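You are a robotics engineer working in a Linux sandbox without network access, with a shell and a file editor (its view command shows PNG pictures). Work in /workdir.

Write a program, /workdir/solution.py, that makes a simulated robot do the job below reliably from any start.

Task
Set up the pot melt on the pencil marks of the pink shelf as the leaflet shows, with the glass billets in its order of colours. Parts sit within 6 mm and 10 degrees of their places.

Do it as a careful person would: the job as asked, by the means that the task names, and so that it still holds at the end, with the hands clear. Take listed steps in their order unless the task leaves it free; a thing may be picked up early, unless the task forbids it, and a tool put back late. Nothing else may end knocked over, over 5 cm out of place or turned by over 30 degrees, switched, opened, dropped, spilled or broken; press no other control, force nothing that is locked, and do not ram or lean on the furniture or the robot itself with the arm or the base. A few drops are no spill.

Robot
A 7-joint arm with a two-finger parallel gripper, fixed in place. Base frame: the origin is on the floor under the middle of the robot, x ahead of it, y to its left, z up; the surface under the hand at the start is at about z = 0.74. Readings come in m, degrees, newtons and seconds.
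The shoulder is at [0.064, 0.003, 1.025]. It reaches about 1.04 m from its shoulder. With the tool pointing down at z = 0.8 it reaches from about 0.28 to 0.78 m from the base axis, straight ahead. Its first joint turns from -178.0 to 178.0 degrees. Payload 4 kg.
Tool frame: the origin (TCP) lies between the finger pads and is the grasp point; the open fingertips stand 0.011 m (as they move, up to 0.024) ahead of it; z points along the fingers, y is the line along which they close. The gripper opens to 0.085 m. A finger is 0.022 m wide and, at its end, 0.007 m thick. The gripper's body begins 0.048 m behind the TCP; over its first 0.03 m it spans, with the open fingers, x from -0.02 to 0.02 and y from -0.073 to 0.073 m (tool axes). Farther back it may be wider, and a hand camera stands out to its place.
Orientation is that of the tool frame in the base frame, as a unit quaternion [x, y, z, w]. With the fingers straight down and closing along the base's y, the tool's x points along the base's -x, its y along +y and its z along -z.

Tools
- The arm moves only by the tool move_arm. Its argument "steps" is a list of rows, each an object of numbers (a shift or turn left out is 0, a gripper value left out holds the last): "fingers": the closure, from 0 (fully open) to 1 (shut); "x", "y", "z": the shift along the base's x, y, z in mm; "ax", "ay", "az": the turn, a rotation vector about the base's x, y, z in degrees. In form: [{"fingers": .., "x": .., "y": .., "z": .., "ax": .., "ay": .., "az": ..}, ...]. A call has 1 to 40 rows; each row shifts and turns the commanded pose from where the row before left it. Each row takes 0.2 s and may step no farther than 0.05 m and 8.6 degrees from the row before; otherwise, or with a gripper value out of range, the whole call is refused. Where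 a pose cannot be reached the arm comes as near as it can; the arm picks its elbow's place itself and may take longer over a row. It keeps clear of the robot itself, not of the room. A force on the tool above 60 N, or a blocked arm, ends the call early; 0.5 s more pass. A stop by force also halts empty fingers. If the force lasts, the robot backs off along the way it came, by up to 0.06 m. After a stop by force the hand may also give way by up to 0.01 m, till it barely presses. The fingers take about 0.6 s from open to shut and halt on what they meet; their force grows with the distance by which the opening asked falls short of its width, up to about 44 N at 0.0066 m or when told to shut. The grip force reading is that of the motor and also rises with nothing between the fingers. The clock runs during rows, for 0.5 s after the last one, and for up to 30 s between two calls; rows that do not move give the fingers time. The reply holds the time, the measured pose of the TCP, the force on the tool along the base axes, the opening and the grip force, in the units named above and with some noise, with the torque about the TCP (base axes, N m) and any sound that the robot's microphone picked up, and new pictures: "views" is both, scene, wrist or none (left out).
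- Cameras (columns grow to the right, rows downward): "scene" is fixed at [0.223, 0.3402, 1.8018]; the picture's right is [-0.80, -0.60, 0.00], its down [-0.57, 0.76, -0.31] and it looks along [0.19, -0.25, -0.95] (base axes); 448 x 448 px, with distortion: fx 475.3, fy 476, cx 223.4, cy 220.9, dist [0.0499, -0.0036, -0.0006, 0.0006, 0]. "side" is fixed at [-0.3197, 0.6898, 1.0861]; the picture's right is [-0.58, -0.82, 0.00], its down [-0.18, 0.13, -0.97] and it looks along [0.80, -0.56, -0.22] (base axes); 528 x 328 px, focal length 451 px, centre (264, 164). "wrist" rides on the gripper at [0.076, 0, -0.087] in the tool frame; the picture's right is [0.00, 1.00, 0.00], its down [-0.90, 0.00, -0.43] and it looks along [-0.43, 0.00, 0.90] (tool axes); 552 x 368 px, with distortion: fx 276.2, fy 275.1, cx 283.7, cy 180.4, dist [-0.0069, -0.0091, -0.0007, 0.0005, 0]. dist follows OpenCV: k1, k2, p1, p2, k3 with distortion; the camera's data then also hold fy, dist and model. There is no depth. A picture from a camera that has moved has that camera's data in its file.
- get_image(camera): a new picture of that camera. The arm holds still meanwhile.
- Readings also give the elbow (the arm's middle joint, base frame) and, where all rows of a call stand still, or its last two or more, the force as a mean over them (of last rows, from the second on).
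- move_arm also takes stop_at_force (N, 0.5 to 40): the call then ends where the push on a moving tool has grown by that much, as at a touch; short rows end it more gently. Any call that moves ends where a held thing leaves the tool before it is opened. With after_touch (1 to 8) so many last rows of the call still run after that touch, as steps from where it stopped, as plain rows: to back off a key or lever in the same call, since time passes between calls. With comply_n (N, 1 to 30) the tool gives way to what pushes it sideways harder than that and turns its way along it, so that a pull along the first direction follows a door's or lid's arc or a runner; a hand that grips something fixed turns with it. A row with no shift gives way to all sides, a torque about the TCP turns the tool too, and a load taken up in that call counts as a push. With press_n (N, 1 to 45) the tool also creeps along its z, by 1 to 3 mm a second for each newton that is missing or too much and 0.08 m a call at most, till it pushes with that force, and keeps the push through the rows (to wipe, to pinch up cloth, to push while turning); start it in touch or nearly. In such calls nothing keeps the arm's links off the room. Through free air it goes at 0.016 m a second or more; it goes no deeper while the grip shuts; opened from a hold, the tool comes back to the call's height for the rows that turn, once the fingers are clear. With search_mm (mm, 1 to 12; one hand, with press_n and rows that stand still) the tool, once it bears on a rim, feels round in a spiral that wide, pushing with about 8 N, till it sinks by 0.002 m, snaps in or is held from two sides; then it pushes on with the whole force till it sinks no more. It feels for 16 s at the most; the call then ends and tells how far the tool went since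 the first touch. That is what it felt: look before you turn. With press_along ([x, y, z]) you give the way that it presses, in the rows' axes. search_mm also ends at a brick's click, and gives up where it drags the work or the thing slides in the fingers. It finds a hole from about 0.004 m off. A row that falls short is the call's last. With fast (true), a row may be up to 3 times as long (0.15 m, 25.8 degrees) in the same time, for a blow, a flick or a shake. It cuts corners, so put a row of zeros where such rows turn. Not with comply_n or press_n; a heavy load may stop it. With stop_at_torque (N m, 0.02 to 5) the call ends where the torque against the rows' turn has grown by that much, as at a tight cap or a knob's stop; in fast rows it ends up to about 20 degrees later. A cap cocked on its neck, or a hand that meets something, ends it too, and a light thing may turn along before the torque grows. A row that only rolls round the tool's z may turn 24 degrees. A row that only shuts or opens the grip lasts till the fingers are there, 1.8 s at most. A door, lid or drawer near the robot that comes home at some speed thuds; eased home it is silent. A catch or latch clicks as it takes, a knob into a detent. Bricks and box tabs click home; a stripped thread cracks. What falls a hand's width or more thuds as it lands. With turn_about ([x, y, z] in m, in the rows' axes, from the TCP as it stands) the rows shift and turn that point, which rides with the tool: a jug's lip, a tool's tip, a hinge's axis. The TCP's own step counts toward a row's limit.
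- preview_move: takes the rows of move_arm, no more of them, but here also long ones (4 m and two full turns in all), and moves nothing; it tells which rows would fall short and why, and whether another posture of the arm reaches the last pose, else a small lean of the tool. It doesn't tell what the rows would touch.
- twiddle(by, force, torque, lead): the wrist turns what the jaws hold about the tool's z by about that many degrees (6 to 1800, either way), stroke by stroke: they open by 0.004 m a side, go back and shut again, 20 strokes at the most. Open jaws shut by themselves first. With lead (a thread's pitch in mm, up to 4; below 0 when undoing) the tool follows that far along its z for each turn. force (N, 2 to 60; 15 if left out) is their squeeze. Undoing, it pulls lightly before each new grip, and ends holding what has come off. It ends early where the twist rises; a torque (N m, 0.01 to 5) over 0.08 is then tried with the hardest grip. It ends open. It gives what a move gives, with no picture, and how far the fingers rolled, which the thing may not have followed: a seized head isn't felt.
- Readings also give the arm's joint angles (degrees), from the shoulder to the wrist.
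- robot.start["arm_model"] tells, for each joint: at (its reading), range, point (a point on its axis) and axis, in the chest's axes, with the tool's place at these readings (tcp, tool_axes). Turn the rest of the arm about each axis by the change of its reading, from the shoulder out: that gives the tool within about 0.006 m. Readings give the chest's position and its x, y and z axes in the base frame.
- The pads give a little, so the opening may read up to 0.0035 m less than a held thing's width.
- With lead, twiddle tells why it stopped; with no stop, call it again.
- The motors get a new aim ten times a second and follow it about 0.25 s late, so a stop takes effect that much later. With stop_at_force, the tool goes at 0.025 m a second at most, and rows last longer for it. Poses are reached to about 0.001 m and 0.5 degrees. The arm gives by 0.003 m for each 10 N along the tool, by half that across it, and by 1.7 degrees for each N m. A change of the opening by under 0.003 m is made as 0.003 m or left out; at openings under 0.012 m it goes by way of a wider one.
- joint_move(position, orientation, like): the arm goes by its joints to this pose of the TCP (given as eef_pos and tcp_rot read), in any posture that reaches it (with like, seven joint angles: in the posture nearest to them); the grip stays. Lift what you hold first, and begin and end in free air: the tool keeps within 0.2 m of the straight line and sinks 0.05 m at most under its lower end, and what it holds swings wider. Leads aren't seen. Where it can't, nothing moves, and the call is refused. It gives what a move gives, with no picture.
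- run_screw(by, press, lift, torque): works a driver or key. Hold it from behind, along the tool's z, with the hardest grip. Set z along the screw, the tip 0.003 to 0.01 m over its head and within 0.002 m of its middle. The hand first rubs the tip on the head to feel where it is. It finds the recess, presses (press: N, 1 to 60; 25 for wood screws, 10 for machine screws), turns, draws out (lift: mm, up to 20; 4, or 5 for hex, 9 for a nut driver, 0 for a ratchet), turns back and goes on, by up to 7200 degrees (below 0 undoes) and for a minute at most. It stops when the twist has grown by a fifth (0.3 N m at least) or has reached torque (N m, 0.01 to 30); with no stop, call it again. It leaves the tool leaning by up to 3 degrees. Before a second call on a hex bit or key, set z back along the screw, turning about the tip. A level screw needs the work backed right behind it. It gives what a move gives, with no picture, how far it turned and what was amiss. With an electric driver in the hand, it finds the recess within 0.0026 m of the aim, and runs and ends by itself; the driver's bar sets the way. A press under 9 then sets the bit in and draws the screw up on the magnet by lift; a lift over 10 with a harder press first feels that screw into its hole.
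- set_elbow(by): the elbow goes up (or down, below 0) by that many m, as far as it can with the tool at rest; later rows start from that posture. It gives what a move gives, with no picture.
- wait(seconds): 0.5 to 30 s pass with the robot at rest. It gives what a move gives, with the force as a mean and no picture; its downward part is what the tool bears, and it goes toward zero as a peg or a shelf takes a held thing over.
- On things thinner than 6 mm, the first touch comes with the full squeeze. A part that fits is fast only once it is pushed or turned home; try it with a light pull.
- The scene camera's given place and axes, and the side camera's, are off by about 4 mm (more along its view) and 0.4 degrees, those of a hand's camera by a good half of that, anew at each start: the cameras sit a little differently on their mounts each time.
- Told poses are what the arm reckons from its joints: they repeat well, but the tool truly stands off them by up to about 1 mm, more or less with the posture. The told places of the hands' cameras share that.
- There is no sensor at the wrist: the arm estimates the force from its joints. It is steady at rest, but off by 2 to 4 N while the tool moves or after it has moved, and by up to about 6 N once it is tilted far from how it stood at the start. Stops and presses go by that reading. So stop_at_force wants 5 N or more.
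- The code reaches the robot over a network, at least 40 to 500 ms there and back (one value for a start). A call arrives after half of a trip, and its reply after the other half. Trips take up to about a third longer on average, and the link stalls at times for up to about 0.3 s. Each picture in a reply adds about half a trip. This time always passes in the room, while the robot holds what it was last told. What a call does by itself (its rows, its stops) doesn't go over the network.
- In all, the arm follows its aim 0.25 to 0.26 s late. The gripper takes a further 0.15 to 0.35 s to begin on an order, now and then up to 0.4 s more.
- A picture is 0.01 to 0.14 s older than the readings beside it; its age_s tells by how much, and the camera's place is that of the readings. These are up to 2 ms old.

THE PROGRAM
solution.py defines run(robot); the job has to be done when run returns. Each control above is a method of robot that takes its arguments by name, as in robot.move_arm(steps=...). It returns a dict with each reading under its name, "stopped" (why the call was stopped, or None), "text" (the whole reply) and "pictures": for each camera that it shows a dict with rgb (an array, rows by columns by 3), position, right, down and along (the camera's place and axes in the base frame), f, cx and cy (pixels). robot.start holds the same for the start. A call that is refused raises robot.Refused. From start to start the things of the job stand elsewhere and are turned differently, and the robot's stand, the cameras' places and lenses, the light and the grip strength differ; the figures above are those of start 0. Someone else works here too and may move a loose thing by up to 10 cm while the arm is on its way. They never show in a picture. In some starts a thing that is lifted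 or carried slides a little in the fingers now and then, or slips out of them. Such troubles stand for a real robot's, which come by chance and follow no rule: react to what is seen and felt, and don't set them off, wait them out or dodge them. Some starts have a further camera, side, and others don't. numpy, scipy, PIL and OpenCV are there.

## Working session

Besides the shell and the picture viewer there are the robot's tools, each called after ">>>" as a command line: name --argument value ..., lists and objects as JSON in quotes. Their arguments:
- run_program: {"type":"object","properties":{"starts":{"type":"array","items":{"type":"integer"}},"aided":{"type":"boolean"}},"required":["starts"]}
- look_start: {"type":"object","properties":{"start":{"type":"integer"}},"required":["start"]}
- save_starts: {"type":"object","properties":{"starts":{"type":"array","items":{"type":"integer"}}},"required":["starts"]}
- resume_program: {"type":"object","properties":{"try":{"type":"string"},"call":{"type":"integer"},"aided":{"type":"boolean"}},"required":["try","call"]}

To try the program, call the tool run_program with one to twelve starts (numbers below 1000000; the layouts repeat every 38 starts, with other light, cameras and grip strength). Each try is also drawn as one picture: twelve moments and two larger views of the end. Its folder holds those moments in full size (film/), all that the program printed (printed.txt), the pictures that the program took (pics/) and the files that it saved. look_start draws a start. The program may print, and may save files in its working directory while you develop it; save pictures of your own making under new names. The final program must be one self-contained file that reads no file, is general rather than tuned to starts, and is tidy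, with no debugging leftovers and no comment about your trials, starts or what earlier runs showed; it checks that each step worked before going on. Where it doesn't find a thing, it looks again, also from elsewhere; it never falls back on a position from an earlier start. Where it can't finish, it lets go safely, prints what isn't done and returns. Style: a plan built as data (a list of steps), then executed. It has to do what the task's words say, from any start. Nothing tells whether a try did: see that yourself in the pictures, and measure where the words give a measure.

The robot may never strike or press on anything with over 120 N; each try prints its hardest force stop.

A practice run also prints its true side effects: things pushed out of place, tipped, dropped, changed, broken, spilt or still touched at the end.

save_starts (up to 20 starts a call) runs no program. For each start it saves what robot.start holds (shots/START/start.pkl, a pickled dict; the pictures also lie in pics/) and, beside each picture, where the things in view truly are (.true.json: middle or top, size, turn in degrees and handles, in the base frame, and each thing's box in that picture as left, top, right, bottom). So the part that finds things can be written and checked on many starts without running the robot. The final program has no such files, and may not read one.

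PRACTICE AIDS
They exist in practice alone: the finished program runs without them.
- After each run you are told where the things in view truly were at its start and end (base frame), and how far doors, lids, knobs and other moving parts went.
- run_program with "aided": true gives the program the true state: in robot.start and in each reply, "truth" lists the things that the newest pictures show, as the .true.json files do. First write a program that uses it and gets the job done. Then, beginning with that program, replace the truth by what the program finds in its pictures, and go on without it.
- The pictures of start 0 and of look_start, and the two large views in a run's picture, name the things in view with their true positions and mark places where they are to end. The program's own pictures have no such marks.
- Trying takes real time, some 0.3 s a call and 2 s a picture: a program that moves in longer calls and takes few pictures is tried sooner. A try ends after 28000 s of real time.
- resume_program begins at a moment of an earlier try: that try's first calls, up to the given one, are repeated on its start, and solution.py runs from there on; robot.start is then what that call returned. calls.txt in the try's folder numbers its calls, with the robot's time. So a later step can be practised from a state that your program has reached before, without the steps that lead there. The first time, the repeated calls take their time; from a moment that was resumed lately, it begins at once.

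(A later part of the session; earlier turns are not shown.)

```bash
cd /workdir && ls && cat build.sh && wc -l src/*.py dev/tail.py && cat src/a_model.py
```

```text
build.sh
dev
pics
runs
shots
solution.py
src
start0
v
#!/bin/bash
cd /workdir
python - "$@" <<'PY'
import sys
parts=[open(f'src/{f}.py').read().strip('\n') for f in ('a_model','b_fit','b_find','b_scene','c_arm','d_job')]+[open(f).read().strip('\n') for f in sys.argv[1:]]
open('solution.py','w').write('\n\n\n'.join(parts)+'\n')
PY
python -m py_compile solution.py && rm -rf __pycache__; wc -l solution.py
  256 src/a_model.py
  209 src/b_find.py
  284 src/b_fit.py
   74 src/b_scene.py
  234 src/c_arm.py
  169 src/d_aided.py
  379 src/d_job.py
   48 dev/tail.py
 1653 total
"""Set up a pot melt on the pencil marks of the pink shelf, as its leaflet shows.

The parts are found by fitting their known shapes to pictures from the wrist camera.
The job is a list of steps (build_plan); Job.execute works through it, and looks at
each part again after it has been set down. Lengths are in m, angles in radians.
"""
import contextlib
import itertools
from dataclasses import dataclass
from functools import lru_cache, partial

import cv2
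import numpy as np
from scipy.optimize import linear_sum_assignment
from scipy.spatial import Delaunay
from scipy.spatial.transform import Rotation

TABLE_Z = 0.74
STAND_RADIUS, WORK_RADIUS = 0.2, 1.1
UP = np.array([0.0, 0.0, 1.0])
DEG = np.pi / 180


class Setback(Exception):
    """An action did not work out; the job looks again and retries."""


# ---------------------------------------------------------------- the parts and the plan

@dataclass(frozen=True)
class Shape:
    name: str
    size: tuple
    colour: str
    count: int = 1
    grip_depth: float = 0.0   # how far below its top the fingertips go
    wall: float = 0.0         # wall thickness of a ring; 0 for a box
    wells: tuple = ()         # places of the square wells along its x

    @property
    def half(self):
        return np.array(self.size) / 2


WELL_WIDTH, WELL_DEPTH = 0.022, 0.023
MARK_RADIUS, MARK_WIDTH = 0.066, 0.029
MARKS = [(x, y) for y in (-0.078, 0.078) for x in (-0.060, 0.060)]
LEAFLET_LEAN = 30 * DEG
PLAN_VIEW, PLAN_SCALE = (0.101, -0.115, 0.005), 0.3   # the leaflet's picture "from above"
INK_TINTS = {"teal": (-0.85, 0.0), "white": (0.0, 0.0), "red": (0.9, 0.0), "yellow": (0.2, 0.9)}

SHELF = Shape("shelf", (0.230, 0.230, 0.014), "pink")
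LEAFLET = Shape("leaflet", (0.421, 0.321, 0.010), "white")
RING = Shape("steel ring", (0.130, 0.130, 0.025), "steel", 1, 0.020, wall=0.003)
LINER = Shape("fibre liner", (0.122, 0.122, 0.038), "white", 1, 0.0105, wall=0.004)
PROP = Shape("prop", (0.025, 0.025, 0.050), "tan", 4, 0.028)
BAR = Shape("bridge bar", (0.020, 0.185, 0.012), "tan", 2, 0.010)
CRUCIBLE = Shape("crucible", (0.148, 0.038, 0.030), "clay", 1, 0.023,
                 wells=(-0.042, -0.014, 0.014, 0.042))
BILLETS = {colour: Shape(colour + " billet", (0.018, 0.018, 0.048), colour, 1, 0.019)
           for colour in INK_TINTS}
LARGE, SMALL = [CRUCIBLE, BAR, LINER, RING], [PROP, *BILLETS.values()]
PARTS = LARGE + SMALL


@dataclass(eq=False)
class Thing:
    shape: Shape
    pose: np.ndarray


@dataclass(eq=False)
class Step:
    label: str
    shape: Shape
    place: tuple              # middle of its underside, from the middle of the shelf's top
    socket: "Step" = None     # the step whose part it goes into
    part: Thing = None        # the thing that has been set there


def build_plan(colours):
    """The leaflet's steps; colours are the billets' from left to right."""
    ring = Step("ring on the circle", RING, (0, 0, 0))
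    plan = [ring, Step("liner in the ring", LINER, (0, 0, 0), ring)]
    plan += [Step(f"prop on square {n}", PROP, (x, y, 0)) for n, (x, y) in enumerate(MARKS, 1)]
    level = PROP.size[2]
    plan += [Step(f"bar {n} on its props", BAR, (x, 0, level))
             for n, (x, _) in enumerate(MARKS[:2], 1)]
    level += BAR.size[2]
    crucible = Step("crucible across the bars", CRUCIBLE, (0, 0, level))
    level += CRUCIBLE.size[2] - WELL_DEPTH
    wells = list(zip(colours, CRUCIBLE.wells))
    return plan + [crucible] + [
        Step(f"{colour} billet in its well", BILLETS[colour], (x, 0, level), crucible)
        for colour, x in reversed(wells)]


# ---------------------------------------------------------------- geometry

def turn(vector):
    return Rotation.from_rotvec(vector).as_matrix()


def turn_vector(matrix):
    return Rotation.from_matrix(matrix[:3, :3]).as_rotvec()


def frame(position=(0, 0, 0), axes=np.eye(3)):
    pose = np.eye(4)
    pose[:3, :3], pose[:3, 3] = axes, position
    return pose


def moved(pose, shift):
    return frame(pose[:3, 3] + shift, pose[:3, :3])


def apply(pose, points):
    return points @ pose[:3, :3].T + pose[:3, 3]


def local(pose, points):
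    return (points - pose[:3, 3]) @ pose[:3, :3]


def unit(vectors):
    return vectors / np.maximum(np.linalg.norm(vectors, axis=-1, keepdims=True), 1e-12)


def wrap(angle):
    return (angle + np.pi) % (2 * np.pi) - np.pi


def apart(a, b):
    """Distance and angle between two poses."""
    cosine = (np.trace(a[:3, :3].T @ b[:3, :3]) - 1) / 2
    return np.linalg.norm(a[:3, 3] - b[:3, 3]), np.arccos(np.clip(cosine, -1, 1))


@lru_cache(None)
def symmetries(shape):
    """The turns that leave a shape looking the same."""
    if shape.wall:
        return [frame(axes=turn(UP * a * DEG) @ flip) for a in range(0, 360, 10)
                for flip in (np.eye(3), np.diag([1.0, -1.0, -1.0]))]
    turns = np.rint(Rotation.create_group("O").as_matrix())
    return [frame(axes=r) for r in turns
            if np.allclose(np.abs(r) @ shape.half, shape.half) and (r[2, 2] > 0 or not shape.wells)]


def misfit(shape, pose, goal):
    """Distance and angle between two poses of a shape, but for its symmetries."""
    return min((apart(pose @ s, goal) for s in symmetries(shape)), key=lambda m: m[1])


def half_height(shape, pose):
    if shape.wall:
        return shape.half[0] * np.hypot(*pose[2, :2]) + shape.half[2] * abs(pose[2, 2])
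    return np.abs(pose[2, :3]) @ shape.half


def box_distance(excess):
    return np.linalg.norm(np.maximum(excess, 0), axis=-1) + np.minimum(excess.max(axis=-1), 0)


def distance(thing, points):
    """Signed distance of points from a thing's surface."""
    shape, p = thing.shape, local(thing.pose, points)
    if shape is LEAFLET:   # with the stand behind the board
        return box_distance(np.abs(p + (0, 0, 0.1)) - shape.half - (0, 0, 0.1))
    if shape.wall:
        radial = np.abs(np.hypot(p[..., 0], p[..., 1]) - shape.half[0] + shape.wall / 2)
        return box_distance(np.stack([radial - shape.wall / 2, np.abs(p[..., 2]) - shape.half[2]], -1))
    result = box_distance(np.abs(p) - shape.half)
    for x in shape.wells:
        well = np.abs(p - (x, 0, shape.half[2])) - (WELL_WIDTH / 2, WELL_WIDTH / 2, WELL_DEPTH)
        result = np.maximum(result, -box_distance(well))
    return result


def clearance(points, things, limit=0.05):
    """The least distance from the points to any of the things, up to the limit."""
    low, high = points.min(axis=0), points.max(axis=0)
    for thing in things:
        centre = thing.pose[:3, 3]
        extent = np.abs(thing.pose[:3, :3]) @ thing.shape.half + limit
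        if thing.shape is LEAFLET:
            extent = extent + (0.15, 0.15, 0)
        if np.all(centre + extent > low) and np.all(centre - extent < high):
            near = points[np.all(np.abs(points - centre) < extent, axis=1)]
            if len(near):
                limit = min(limit, distance(thing, near).min())
                if limit <= 0:
                    break
    return limit


def box_surface(low, high, spacing):
    ticks = [np.linspace(a, b, int(np.ceil((b - a) / spacing)) + 1) for a, b in zip(low, high)]
    points = np.stack(np.meshgrid(*ticks), -1).reshape(-1, 3)
    return points[np.any(np.isclose(points, low) | np.isclose(points, high), axis=1)]


def circle(count):
    angles = np.arange(count) * 2 * np.pi / count
    return np.stack([np.cos(angles), np.sin(angles), np.zeros(count)], -1)


@lru_cache(None)
def surface(shape):
    if shape.wall:
        return np.concatenate([circle(48) * shape.half[0] + UP * z * shape.half[2] for z in (-1, 0, 1)])
    return box_surface(-shape.half, shape.half, 0.01)


# ---------------------------------------------------------------- the hand

FULL_GAP = 0.085
PAD_HALF_WIDTH = 0.011


def tip_reach(gap):
    """How far the fingertips stand ahead of the TCP; they swing on links."""
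    return np.sqrt(0.0567 ** 2 - (gap / 2 - 0.0052) ** 2) - 0.0326


def finger_boxes(gap):
    """Pads, finger backs and links as boxes (low, high corner) in the tool frame."""
    y, z = gap / 2, tip_reach(gap)
    one = [((-PAD_HALF_WIDTH, y, z - 0.038), (PAD_HALF_WIDTH, y + 0.007, z)),
           ((-0.009, y + 0.007, z - 0.040), (0.009, y + 0.0135, z - 0.005)),
           ((-0.014, y + 0.001, z - 0.058), (0.014, y + 0.022, z - 0.038)),
           ((-0.012, y + 0.020, z - 0.062), (0.012, y + 0.036, z - 0.042)),
           ((-0.020, min(y, 0.012), -0.048), (0.020, max(y + 0.030, 0.056), z - 0.056))]
    return one + [((lo[0], -hi[1], lo[2]), (hi[0], -lo[1], hi[2])) for lo, hi in one]


def link_corners(gap):
    """Corners round the outer link of the finger on the tool's +y side."""
    y, z = gap / 2, tip_reach(gap)
    return np.array([(x, *yz) for x in (-0.014, 0.014) for yz in (
        (y + 0.020, z - 0.041), (y + 0.034, z - 0.042), (0.072, -0.068), (0.060, -0.080), (0.030, -0.060))])


HAND_BOXES = [((-0.020, -0.073, -0.100), (0.020, 0.073, -0.048)),    # body with the knuckles
              ((-0.054, -0.020, -0.124), (-0.020, 0.020, -0.084)),   # plug
              ((0.040, -0.046, -0.165), (0.100, 0.046, -0.084)),     # camera
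              ((-0.044, -0.044, -0.355), (0.044, 0.044, -0.100))]    # wrist


@lru_cache(None)
def hand_points(gap):
    return np.concatenate([box_surface(lo, hi, 0.007) for lo, hi in finger_boxes(gap)]
                          + [box_surface(lo, hi, 0.02) for lo, hi in HAND_BOXES])
```

```bash
cd /workdir && cat src/b_fit.py
```

```text
# ---------------------------------------------------------------- fitting shapes to pictures

class View:
    """A picture from the wrist camera; mount corrects the camera's told pose."""

    def __init__(self, picture, tool, gap, mount):
        axes = np.stack([picture[key] for key in ("right", "down", "along")], 1)
        self.told = frame(picture["position"], Rotation.from_matrix(axes).as_matrix())
        self.pose = self.told @ mount
        self.focal = np.array([picture["f"], picture.get("fy", picture["f"])])
        self.centre = np.array([picture["cx"], picture["cy"]])
        self.dist = np.array(picture.get("dist", np.zeros(5)), float)
        self.image = cv2.GaussianBlur(picture["rgb"].astype(np.float32), (0, 0), 0.7)
        self.size = np.array(self.image.shape[1::-1])
        self.grain = np.median(np.linalg.norm(self.image[:, 1:] - self.image[:, :-1], axis=2)) / np.sqrt(3)
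        self.tool, self.gap = tool, gap
        hand = np.zeros(self.image.shape[:2], np.uint8)
        for low, high in finger_boxes(gap):
            self.paint(hand, apply(tool, box_surface(low, high, 1.0)))
        for side in (1, -1):
            self.paint(hand, apply(tool, link_corners(gap) * (1, side, 1)))
        self.hand = cv2.dilate(hand, np.ones((5, 5), np.uint8))

    @property
    def eye(self):
        return self.pose[:3, 3]

    def through_lens(self, slopes):
        x, y = slopes[..., 0], slopes[..., 1]
        k1, k2, p1, p2, k3 = self.dist
        r2 = np.minimum(x * x + y * y, 2)
        radial = 1 + r2 * (k1 + r2 * (k2 + r2 * k3))
        return np.stack([x * radial + 2 * p1 * x * y + p2 * (r2 + 2 * x * x),
                         y * radial + 2 * p2 * x * y + p1 * (r2 + 2 * y * y)], -1) * self.focal + self.centre

    def project(self, points):
        p = local(self.pose, points)
        return self.through_lens(np.clip(p[..., :2] / np.maximum(p[..., 2:], 1e-3), -2, 2))

    def scale(self, point):
        """Pixels for each m at a point."""
        return self.focal[0] / max(local(self.pose, point)[2], 0.05)

    def on_level(self, pixels, height):
        """Where the rays through the pixels come down to a height."""
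        slopes = (pixels - self.centre) / self.focal
        for _ in range(3):
            slopes = slopes + (pixels - self.through_lens(slopes)) / self.focal
        rays = np.c_[slopes, np.ones(len(slopes))] @ self.pose[:3, :3].T
        return self.eye + rays * ((height - self.eye[2]) / np.minimum(rays[:, 2], -0.05))[:, None]

    def inside(self, pixels, border=0):
        return np.all((pixels >= border) & (pixels <= self.size - 1 - border), axis=-1)

    def lookup(self, mask, pixels):
        index = np.clip(np.rint(pixels).astype(int), 0, self.size - 1)
        return mask[index[..., 1], index[..., 0]]

    def sample(self, pixels):
        """Colours at an array (rows, columns, 2) of pixel positions."""
        return cv2.remap(self.image, pixels.astype(np.float32), None, cv2.INTER_CUBIC,
                         borderMode=cv2.BORDER_REPLICATE)

    def paint(self, mask, points):
        """Fill the outline of the points into a mask."""
        cv2.fillConvexPoly(mask, cv2.convexHull(np.rint(self.project(points)).astype(np.int32)), 1)

    def visible(self, points, things, held=False):
        """Which points lie in the picture and are hidden neither by the things nor by the hand."""
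        pixels = self.project(points)
        clear = self.inside(pixels, 3)
        covered = self.lookup(self.hand, pixels) > 0
        if held:   # between the pads, only what lies in front of the point hides it
            eye, p = local(self.tool, self.eye), local(self.tool, points)
            covered &= np.any([crosses_box(eye, p, np.subtract(low, 0.0015), np.add(high, 0.0015))
                               for low, high in finger_boxes(self.gap)], 0) \
                | (np.abs(p[:, 1]) > self.gap / 2 + 0.004)
        clear &= ~covered
        for thing in things:
            clear[clear] = ~hides(thing, self.eye, points[clear])
        return clear


def crosses_box(eye, points, low, high):
    rays = points - eye
    rays[np.abs(rays) < 1e-9] = 1e-9
    a, b = (low - eye) / rays, (high - eye) / rays
    return np.maximum(np.minimum(a, b).max(axis=1), 0) < np.minimum(np.maximum(a, b).min(axis=1), 1)


def hides(thing, eye, points, skin=2e-4):
    """Whether the thing lies between the eye and each of the points."""
    shape, eye, points = thing.shape, local(thing.pose, eye), local(thing.pose, points)
    half = shape.half - skin
    if not shape.wall:
        return crosses_box(eye, points, -half, half)
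    rays = points - eye
    ends = (np.array([[-half[2]], [half[2]]]) - eye[2]) / np.where(np.abs(rays[:, 2]) < 1e-9, 1e-9, rays[:, 2])
    first, last = np.maximum(ends.min(axis=0), 0), np.minimum(ends.max(axis=0), 1)
    nearest = np.clip(-rays[:, :2] @ eye[:2] / np.maximum((rays[:, :2] ** 2).sum(axis=1), 1e-12), first, last)
    radii = [np.linalg.norm(eye[:2] + rays[:, :2] * t[:, None], axis=1) for t in (nearest, first, last)]
    return (first < last) & (radii[0] < half[0]) & (np.maximum(*radii[1:]) > half[0] - shape.wall + 2 * skin)


def segment(a, b, spacing, inset):
    """Points and directions along a line, kept away from its ends."""
    a, b = np.array(a, float), np.array(b, float)
    length = np.linalg.norm(b - a)
    steps = np.linspace(inset, length - inset, max(int(length / spacing), 2))[:, None]
    return np.hstack([a + steps * (b - a) / length, np.tile((b - a) / length, (len(steps), 1))])


def rectangle(centre, half, spacing, inset=0.003):
    corners = [np.add(centre, (x * half[0], y * half[1], 0)) for x, y in ((-1, -1), (1, -1), (1, 1), (-1, 1))]
    return np.vstack([segment(a, b, spacing, inset) for a, b in zip(corners, corners[1:] + corners[:1])])


def hoop(radius, height, count):
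    points = circle(count)
    return np.hstack([points * radius + UP * height, np.cross(UP, points)])


def box_edges(half, spacing, inset):
    edges = [rectangle(UP * z, half, spacing, inset) for z in (half[2], -half[2])]
    return np.vstack(edges + [segment(half * (x, y, -1), half * (x, y, 1), spacing, min(inset, half[2] / 2))
                              for x in (-1, 1) for y in (-1, 1)])


@lru_cache(None)
def contours(shape):
    """Points on a shape's edges and on its drawn lines: rows of position, direction, is-line."""
    half, lines = shape.half, np.zeros((0, 6))
    if shape is SHELF:
        edges = rectangle(UP * half[2], half, 0.012, 0.008)
        lines = np.vstack([hoop(MARK_RADIUS, half[2], 60)] + [
            rectangle((x, y, half[2]), (MARK_WIDTH / 2,) * 2, 0.006, 0.005) for x, y in MARKS])
    elif shape is LEAFLET:
        edges = np.vstack([rectangle(UP * half[2], half, 0.008, 0.008),
                           rectangle(PLAN_VIEW, SHELF.half * PLAN_SCALE, 0.004)])
    elif shape.wall:
        edges = np.vstack([hoop(half[0] - inward, z, 72) for inward in (0, shape.wall) for z in (half[2], -half[2])])
    else:
        edges = np.vstack([box_edges(half, 0.003 if max(half) < 0.03 else 0.0045, 0.003)] + [
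            rectangle((x, 0, half[2]), (WELL_WIDTH / 2,) * 2, 0.005) for x in shape.wells])
    return np.hstack([np.vstack([edges, lines]), (np.arange(len(edges) + len(lines)) >= len(edges))[:, None]])


@dataclass
class Match:
    """Model points and the edges that the picture shows next to them."""
    points: np.ndarray
    slope: np.ndarray         # pixels across the edge for each m that the point moves
    offset: np.ndarray        # pixels from the point to the edge
    weight: np.ndarray        # 0 where there is no edge
    share: float              # how much of the shape's outline is in sight
    votes: np.ndarray = None  # how much each point counts toward the support

    def rows(self, pivot):
        """Pixels across the edges for shifts along and turns about the pivot's axes."""
        arms = np.cross(self.points - pivot[:3, 3], self.slope)
        return np.hstack([self.slope @ pivot[:3, :3], arms @ pivot[:3, :3]])

    @property
    def support(self):
        on_edge = (self.weight > 0) * np.exp(-(self.offset / 1.2) ** 4)
        return np.average(on_edge, weights=self.votes) if len(on_edge) else 0.0


def match(view, thing, others, reach, held=False):
    """Look up to reach pixels to either side of each visible model point for its edge."""
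    model = contours(thing.shape)
    points, along = apply(thing.pose, model[:, :3]), model[:, 3:6] @ thing.pose[:3, :3].T
    facing = ~hides(thing, view.eye, points)
    keep = facing & view.visible(points, others, held)
    if not keep.any():
        return Match(np.zeros((0, 3)), np.zeros((0, 3)), np.zeros(0), np.zeros(0), 0.0)
    points, along, is_line = points[keep], along[keep], model[keep, 6] > 0
    pixels = view.project(points)
    motion = np.stack([(view.project(points + 1e-4 * axis) - pixels) / 1e-4 for axis in np.eye(3)], -1)
    tangent = unit(np.einsum("nij,nj->ni", motion, along))
    normal = tangent[:, ::-1] * (1, -1)
    steps = np.arange(-2 * reach - 5, 2 * reach + 6) / 2
    line = pixels[:, None] + steps[None, :, None] * normal[:, None]
    profile = sum(view.sample(line + side * tangent[:, None]) for side in (-1.2, 0, 1.2)) / 3
    level = profile.mean(axis=2)
    rise = np.linalg.norm(profile[:, 5:-3] - profile[:, 3:-5], axis=2) / np.sqrt(3)
    dip = (np.minimum(level[:, 8:], level[:, :-8]) + (level[:, 8:] + level[:, :-8]) / 2) / 2 - level[:, 4:-4]
    strength = (np.where(is_line[:, None], dip / 2, rise) - view.grain) / (level[:, 4:-4] + 25)
    left, mid, right = strength[:, :-2], strength[:, 1:-1], strength[:, 2:]
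    steps = steps[5:-5]
    peaks = (mid >= left) & (mid > right) & (mid > 0.009)
    merit = peaks * np.minimum(mid, 0.08) * np.exp(-(steps / reach) ** 2 * 1.5)
    best = merit.argmax(axis=1)
    a, b, c = (values[np.arange(len(best)), best] for values in (left, mid, right))
    offset = steps[best] + np.clip((a - c) / np.minimum(a - 2 * b + c, -1e-9), -1, 1) / 4
    weight = (merit.max(axis=1) > 0) * np.clip(b / 0.06, 0, 1)
    votes = None
    if thing.shape is BAR or held and not thing.shape.wall:   # only its few short edges show a shift along it
        short = np.abs(along @ (view.tool[:3, 1] if held else thing.pose[:3, 0])) > 0.7
        votes = np.where(short, 1 / max(short.sum(), 4), 1 / max((~short).sum(), 1))
    return Match(points, np.einsum("ni,nij->nj", normal, motion), offset, weight, keep.sum() / facing.sum(), votes)


def solve(matches, rows, spread, so_far, width):
    """One robust least-squares step, with a prior of that spread about the first guess."""
    offset = np.concatenate([m.offset for m in matches])
    weight = np.concatenate([m.weight for m in matches])
    scaled, step = np.vstack(rows) * spread, np.zeros(len(spread))
    pull = so_far / np.maximum(spread, 1e-12)
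    for _ in range(4):
        w = weight / (1 + ((offset - scaled @ step) / width) ** 2) ** 2
        step = np.linalg.solve((scaled.T * w) @ scaled + np.eye(len(spread)), (scaled.T * w) @ offset - pull)
    return step * spread


def nudged(pose, pivot, step):
    return pivot @ frame(step[:3], turn(step[3:])) @ np.linalg.inv(pivot) @ pose


# How far a pose may be off: shifts along and turns about three axes.
STILL = np.array([0.0005, 0.0005, 0, 0, 0, 0.005])
FLAT = np.array([0.005, 0.005, 0, 0, 0, 0.2])
FREE = np.array([0.01, 0.01, 0.005, 0.15, 0.15, 0.3])
LEVEL = np.array([0.002, 0.002, 0.002, 0, 0, 0])
HELD_BOX = np.array([0.0003, 0.0003, 0.004, 0.015, 0.01, 0.01])
HELD_RING = np.array([0.002, 0.0007, 0.006, 0.04, 0.1, 0.04])


def fit(views, thing, others, spread=FLAT, reach=4, pivot=None):
    """The pose near the thing's that fits the pictures best, and the share of its edges that they show.

    With a pivot the thing is held, and the spread counts along and about the pivot's axes.
    """
    fitted, so_far, held = Thing(thing.shape, thing.pose), np.zeros(6), pivot is not None
    for span in (reach, reach, max(reach // 2, 2), 2, 2):
        found = [match(view, fitted, others, span, held) for view in views]
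        centre = pivot if held else frame(fitted.pose[:3, 3])
        step = solve(found, [m.rows(centre) for m in found], spread, so_far, span / 2)
        fitted.pose, so_far = nudged(fitted.pose, centre, step), so_far + step
    found = [match(view, fitted, others, 2, held) for view in views]
    return fitted.pose, np.average([m.support for m in found], weights=[m.share + 1e-6 for m in found])


def best_fit(views, shape, guesses, others, spread=FLAT, reach=4, pivot=None):
    """The best of the fits from several guesses; the first guess is the likeliest."""
    fits = [fit(views, Thing(shape, guess), others, spread, reach, pivot) for guess in guesses]
    return fits[np.argmax([support - 0.1 * (n > 0) for n, (_, support) in enumerate(fits)])]


def fit_resting(views, thing, others):
    """Fit a thing as it stands; a large one may also turn out to lean on its neighbour."""
    shape = thing.shape
    shifts = (0, 0.005, -0.005, 0.01, -0.01) if shape is BAR else (0,)
    pose, support = best_fit(views, shape, [thing.pose @ frame((0, y, 0)) for y in shifts], others)
    if support < 0.75 and shape in LARGE and clearance(apply(pose, surface(shape)) + UP * 0.003, others) < 0:
        leaning, better = fit(views, Thing(shape, pose), others, FREE, 6)
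        if better > max(support + 0.1, 0.5):
            return leaning, better
    return pose, support


def fit_held(view, shape, hold, skew, others):
    """The pose of a held shape in the tool frame; it may have slid along the fingers."""
    pinch = view.tool @ frame((0, 0, tip_reach(view.gap) - shape.grip_depth / 2))
    spread = HELD_RING if shape.wall else HELD_BOX + np.eye(6)[3] * skew
    guesses = [view.tool @ moved(hold, (0, 0, slide)) for slide in np.arange(0, shape.grip_depth, 0.003)]
    pose, support = best_fit([view], shape, guesses, others, spread, 4, pinch)
    return np.linalg.inv(view.tool) @ pose if support > 0.4 else hold


def calibrate(views, shelf):
    """Fit the hand camera's mount and the shelf's pose to views of the shelf from several places."""
    mount, so_far = np.eye(4), np.zeros(12)
    spread = np.r_[4 * FLAT, [0.004] * 3, [0.01] * 3]
    for span in (9, 9, 5, 3, 2, 2):
        found = [match(view, shelf, [], span) for view in views]
        centre = frame(shelf.pose[:3, 3])
        rows = [np.hstack([m.rows(centre), -m.rows(view.pose)]) for m, view in zip(found, views)]
        step = solve(found, rows, spread, so_far, span / 2)
        shelf.pose, so_far = nudged(shelf.pose, centre, step[:6]), so_far + step
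        mount = mount @ frame(step[6:9], turn(step[9:]))
        for view in views:
            view.pose = view.told @ mount
    return mount, np.average([m.support for m in found], weights=[m.share + 1e-6 for m in found])
```

```bash
cd /workdir && cat src/b_find.py src/b_scene.py
```

```text
# ---------------------------------------------------------------- finding things by their colours

def tints(view):
    """How reddish and how yellowish each pixel is."""
    log = np.log(cv2.GaussianBlur(view.image, (0, 0), 0.8) + 4)
    return log[..., :2] - log[..., 1:]


def table_tint(views):
    """The tint of the slate-grey table, which is the bluest of the large surfaces."""
    values = np.vstack([tints(view)[view.hand == 0] for view in views])
    warmth = values.sum(axis=1)
    return np.median(values[warmth < np.percentile(warmth, 35)], axis=0)


def colour_masks(view, table):
    red, yellow = np.moveaxis(tints(view) - table, -1, 0)
    level = np.log(view.image.mean(axis=2) + 4)
    lit = level > np.median(level[view.hand == 0]) - 0.9
    return {"table": (red + yellow < 0.055) & (red > -0.1),
            "teal": red < -0.2,
            "red": (red > 0.35) & (yellow < 0.38 * red),
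            "clay": (red > 0.3) & (yellow > 0.38 * red) & (yellow < 1.3 * red),
            "yellow": (yellow > 0.55) & (yellow > 2.5 * red),
            "tan": (red > 0.06) & (yellow > np.maximum(0.17, 1.15 * red)) & (yellow < 0.48),
            "pink": (red > 0.09) & (red < 0.25) & (yellow < red),
            "white": (red > -0.01) & (red < 0.09) & (red + yellow > 0.055) & (yellow < 0.17) & lit,
            "rim": cv2.morphologyEx(level, cv2.MORPH_TOPHAT, np.ones((9, 9), np.uint8)) > 0.08}


def reach_of(mask):
    """For each pixel, how far it lies outside the mask."""
    return cv2.distanceTransform((~mask).astype(np.uint8), cv2.DIST_L2, 3)


@lru_cache(None)
def pieces(shape):
    """Convex pieces that make up a shape; of the shelf only the sides, as things may be on its top."""
    corners = box_surface(-shape.half, shape.half, 1.0)
    if shape is SHELF:
        return [corners[corners[:, axis] * side > 0] for axis in (0, 1) for side in (1, -1)]
    if shape is LEAFLET:   # with its foot
        foot = np.array([(x, -0.06, -0.17) for x in (-0.21, 0.21)])
        return [np.vstack([box_surface(-shape.half, shape.half, 0.05), foot])]
    if shape.wall:
        wall = np.stack([circle(24) * (shape.half[0] - inward) + UP * z * shape.half[2]
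                         for inward in (0, shape.wall) for z in (1, -1)], 1)
        return [np.vstack([wall[k - 1], wall[k]]) for k in range(len(wall))]
    return [corners]


def covered(view, things):
    """The pixels that the hand or one of the things takes up."""
    mask = np.zeros_like(view.hand)
    for thing in things:
        for piece in pieces(thing.shape):
            points = apply(thing.pose, piece)
            ahead = points[local(view.pose, points)[:, 2] > 0.02]
            if len(ahead):
                view.paint(mask, ahead)
    return (reach_of(mask > 0) < 3) | (view.hand > 0)


@lru_cache(None)
def attitudes(shape):
    """The ways in which a box rests on a flat top: for each side that it can lie on, its turns."""
    if shape.size[0] == shape.size[1] < shape.size[2]:
        return [[turn(UP * a * DEG) for a in range(0, 90, 15)],
                [turn(UP * a * DEG) @ turn((np.pi / 2, 0, 0)) for a in range(0, 180, 15)]]
    return [[turn(UP * a * DEG) for a in range(0, 180, 6)]]


@lru_cache(None)
def edge_points(shape):
    """Five points on each edge of a box."""
    return box_edges(np.ones(3), 0.39, 0.1)[:, :3] * shape.half


class Evidence:
    """The pixels of a shape's colour in a view that the hand and the known things do not account for."""

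    def __init__(self, view, shape, known):
        self.view, self.shape, self.known = view, shape, known
        self.mask = view.masks["rim" if shape.wall else shape.colour] & ~known
        self.depth = reach_of(~self.mask)
        self.shortfall = np.maximum(reach_of(self.mask | known) - 1, 0)
        ground = view.masks["table"] | view.masks["pink"] | known
        self.surplus = self.depth if shape.wall else np.maximum(np.maximum(self.depth - 3, reach_of(ground) - 8), 0)

    def misses(self, axes, centres, slack):
        """For each centre, how far the shape's inside is off its colour and its outline off the
        patch's border: two arrays of 0 to 1, with NaN for points out of sight."""
        view, shape, middle = self.view, self.shape, centres.mean(axis=0)
        if shape.wall:
            rim, radius = circle(40), shape.half[0] - shape.wall / 2
            inner, *outer = (rim * (radius + d) + UP * shape.half[2] for d in (0, -0.007, 0.007))
            outer = np.vstack(outer)
        else:
            edges, eye, core = edge_points(shape), (view.eye - middle) @ axes, shape.half - 2e-4
            outer = edges[~crosses_box(eye, 2 * edges - eye, -core, core)]
            inner = np.vstack([outer, 0.7 * outer[::2]])
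        for points, excess in ((inner, self.shortfall), (outer, self.surplus)):
            pixels = view.project(centres[:, None] + points @ axes.T)
            miss = np.minimum(view.lookup(excess, pixels) / (1.5 + slack * view.scale(middle)), 1)
            yield np.where(view.lookup(self.known, pixels) | ~view.inside(pixels), np.nan, miss)

    def fill(self, pose):
        """1 if what is in sight of the shape at this pose is just a patch of its colour."""
        return 1 - sum(np.nansum(miss) / max(np.isfinite(miss).sum(), 1)
                       for miss in self.misses(pose[:3, :3], pose[None, :3, 3], 0.0))

    def best(self, turns, centres, slack):
        scores = np.array([1 - sum(np.nan_to_num(miss, nan=0.3).mean(axis=1)
                                   for miss in self.misses(axes, centres, slack)) for axes in turns])
        i, j = np.unravel_index(scores.argmax(), scores.shape)
        return scores[i, j], frame(centres[j], turns[i])

    def guesses(self, shelf):
        """Things of the shape that would account for a patch of the colour."""
        shape, grid = self.shape, np.array([(x, y, 0) for x in (0, -1, 1) for y in (0, -1, 1)])
        length = min(max(shape.size), 0.04 if shape.wall else 0.2)
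        places = self.ring_places if shape.wall else self.board_places if shape is LEAFLET else self.box_places
        for turns, centres in places(shelf):
            score, pose = self.best(turns, centres, length / 12) if len(centres) else (0, None)
            if score < 0.25:
                continue
            for size in () if shape is LEAFLET else (1, 1, 0.5, 0.5, 0.25, 0.25, 0.12):
                turns = [turn(UP * a * size * DEG) @ pose[:3, :3] for a in ((0,) if shape.wall else (0, -4, 4))]
                heading = turn(UP * np.arctan2(pose[1, 0], pose[0, 0]))
                steps = (grid * size * (0.0025 if shape.wall else shape.half / 8)) @ heading.T
                score, pose = self.best(turns, pose[:3, 3] + steps, size * length / 16)
            if score > 0.35:
                yield Thing(shape, pose)
                if shape is SHELF:   # its marks, unlike its outline, do not repeat at a quarter turn
                    yield Thing(shape, pose @ frame(axes=turn(UP * np.pi / 2)))

    def resting(self, pixels, height, shelf):
        """The points seen at the pixels that are so high above the table or the shelf."""
        points = self.view.on_level(pixels, TABLE_Z + height)
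        if shelf:
            raised = self.view.on_level(pixels, TABLE_Z + SHELF.size[2] + height)
            on_shelf = np.abs(local(shelf.pose, raised)[:, :2]).max(axis=1) < SHELF.half[0]
            points[on_shelf] = raised[on_shelf]
        reach = np.hypot(points[:, 0], points[:, 1])
        return points[(reach > STAND_RADIUS) & (reach < WORK_RADIUS)]

    def ring_places(self, shelf):
        """The middles of the circles that most of the pixels lie on."""
        shape, pixels, cell = self.shape, np.argwhere(self.mask)[:, ::-1], 0.005
        rim = self.view.on_level(pixels[::1 + len(pixels) // 6000], TABLE_Z + shape.size[2])
        middles = (rim[:, None, :2] + circle(72)[:, :2] * (shape.half[0] - shape.wall / 2)).reshape(-1, 2)
        ticks = np.arange(-WORK_RADIUS, WORK_RADIUS, cell)
        votes = np.histogram2d(*middles.T, [ticks - cell / 2] * 2)[0]
        votes = cv2.GaussianBlur(votes, (0, 0), 0.7) - cv2.GaussianBlur(votes, (0, 0), 3)
        for _ in range(4):
            i, j = np.unravel_index(votes.argmax(), votes.shape)
            votes[max(i - 6, 0):i + 7, max(j - 6, 0):j + 7] = 0
            middle = self.view.project(np.array([[ticks[i], ticks[j], TABLE_Z + shape.size[2]]]))
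            yield [np.eye(3)], self.resting(middle, shape.size[2], shelf) - UP * shape.half[2]

    def box_places(self, shelf):
        """For each patch of about the right width, places well inside it."""
        count, labels = cv2.connectedComponents((self.depth > 2).astype(np.uint8))
        for label in np.flatnonzero(np.bincount(labels.ravel())[1:] > 20) + 1:
            pixels = np.argwhere(labels == label)[:, ::-1]
            width = sorted(self.shape.size)[1] * self.view.scale(self.view.on_level(pixels, TABLE_Z).mean(axis=0))
            depth = self.view.lookup(self.depth, pixels) / width
            on_grid = np.all(pixels % max(int(width / 7), 2) == 0, axis=1)
            pixels = pixels[on_grid & (depth > min(0.6 * depth.max(), 0.4))]
            for turns in attitudes(self.shape) if 0.3 < depth.max() < 1.7 else ():
                height = half_height(self.shape, frame(axes=turns[0]))
                yield turns, self.resting(pixels[::1 + len(pixels) // 250], height, shelf)

    def board_places(self, _):
        """Places along each long straight border, taken as the leaflet's lower edge."""
        body = reach_of(self.depth > 4) <= 4
        border = (body & (self.depth < 1.5) & (reach_of(self.known) > 3)).astype(np.uint8)
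        lines = cv2.HoughLinesP(border, 1, DEG / 2, 60, minLineLength=80, maxLineGap=40)
        for ends in [] if lines is None else lines.reshape(-1, 2, 2):
            a, b = self.view.on_level(ends, TABLE_Z + 0.005)
            along = unit(b - a) * np.sign(np.cross(a - self.view.eye, a - b)[2])
            axes = np.stack([along, np.cross(UP, along), UP], 1) @ turn((np.pi / 2 - LEAFLET_LEAN, 0, 0))
            middle = (a + b) / 2 + axes @ (0, LEAFLET.half[1], -LEAFLET.half[2])
            if np.linalg.norm(b - a) < 0.5:
                yield [axes], middle + np.arange(-0.16, 0.16, 0.004)[:, None] * along


def merit(thing, evidence, others):
    """How well a thing bears out in all the views that should show it; above 0 is well."""
    total = 0.0
    for seen in evidence:
        found = match(seen.view, thing, others, 2)
        if found.share > 0.25:
            total += found.share * (found.support + seen.fill(thing.pose) - 1.4)
    return total


def search(views, shapes, things):
    """Further things of the shapes that the views may show, with their merits, best first."""
    shelf = next((t for t in things if t.shape is SHELF), None)
    known, found = [covered(view, things) for view in views], []
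    for shape in shapes:
        evidence = [Evidence(view, shape, hidden) for view, hidden in zip(views, known)]
        for seen in evidence:
            for thing in seen.guesses(shelf):
                thing.pose, _ = fit([seen.view], thing, things, 4 * FLAT, 4 if shape in PARTS else 8)
                thing.pose, _ = fit_resting(views, thing, things)
                found.append((merit(thing, evidence, things), thing))
    return sorted(found, key=lambda entry: -entry[0])


def read_colours(view, leaflet):
    """The billets' colours from left to right in the leaflet's picture from above, or None."""
    paper = [(-1.3 * PLAN_SCALE * SHELF.half[0], 0, 0)]
    spots = np.array([(x * PLAN_SCALE, 0, 0) for x in CRUCIBLE.wells] + paper) + PLAN_VIEW
    pixels = view.project(apply(leaflet.pose, spots))
    seen = view.lookup(tints(view), pixels)
    errors = np.linalg.norm((seen[:-1] - seen[-1])[:, None] - list(INK_TINTS.values()), axis=2)
    wells, inks = linear_sum_assignment(errors)
    return [list(INK_TINTS)[ink] for ink in inks] if errors[wells, inks].max() < 0.4 else None


class Scene:
    """The things on the table, kept up to date from the pictures."""

    def __init__(self):
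        self.things = []
        self.traces = []      # where things that are missing were last seen
        self.table = None     # its tint

    def all(self, shape):
        return [thing for thing in self.things if thing.shape is shape]

    def others(self, thing):
        return [other for other in self.things if other is not thing]

    def missing(self):
        return [shape for shape in (SHELF, LEAFLET, *PARTS) if len(self.all(shape)) < shape.count]

    def lose(self, thing):
        self.things.remove(thing)
        self.traces.append(thing.pose[:3, 3])

    def track(self, views, thing, share=0.5):
        """Refit a thing of which the views should show that share; it is lost if they do not bear it out."""
        others = self.others(thing)
        views = [view for view in views if match(view, thing, others, 2).share > share]
        if views:
            pose, support = fit_resting(views, thing, others)
            if support < 0.5:
                self.lose(thing)
            else:
                thing.pose = pose

    def confirm(self, views, thing):
        """Lose the shelf or the leaflet if the views no longer show it where it was."""
        pose, size = thing.pose, thing.shape.half[0]
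        self.track(views, thing, 0.4)
        off, angle = apart(pose, thing.pose)
        thing.pose = pose
        if views and all(off + angle * size > size / 35 + 2 / view.scale(pose[:3, 3]) for view in views):
            self.lose(thing)

    def in_the_open(self, view, thing):
        """Whether most of a thing lies in a part of the picture that nothing else accounts for."""
        pixels = view.project(apply(thing.pose, surface(thing.shape)))
        share = np.mean(view.inside(pixels) & ~view.lookup(covered(view, self.things), pixels))
        return share > (0.2 if thing.shape is LEAFLET else 0.7)

    def discover(self, views, groups=([SHELF], [LEAFLET], LARGE, SMALL)):
        """Search the views for what is missing, the large things first."""
        for group in groups:
            shapes = [shape for shape in group if shape in self.missing()]
            for view in views if shapes else ():
                view.masks = colour_masks(view, self.table)
            for value, thing in search(views, shapes, self.things) if shapes else ():
                points = apply(thing.pose, surface(thing.shape))
                if value > 0.15 and thing.shape in self.missing() and clearance(points, self.things) > -0.005 \
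                        and all(apart(thing.pose, t.pose)[0] > 0.012 for t in self.things if t.shape is not SHELF) \
                        and any(self.in_the_open(view, thing) for view in views):
                    self.things.append(thing)
            if SHELF in self.missing():
                break
```

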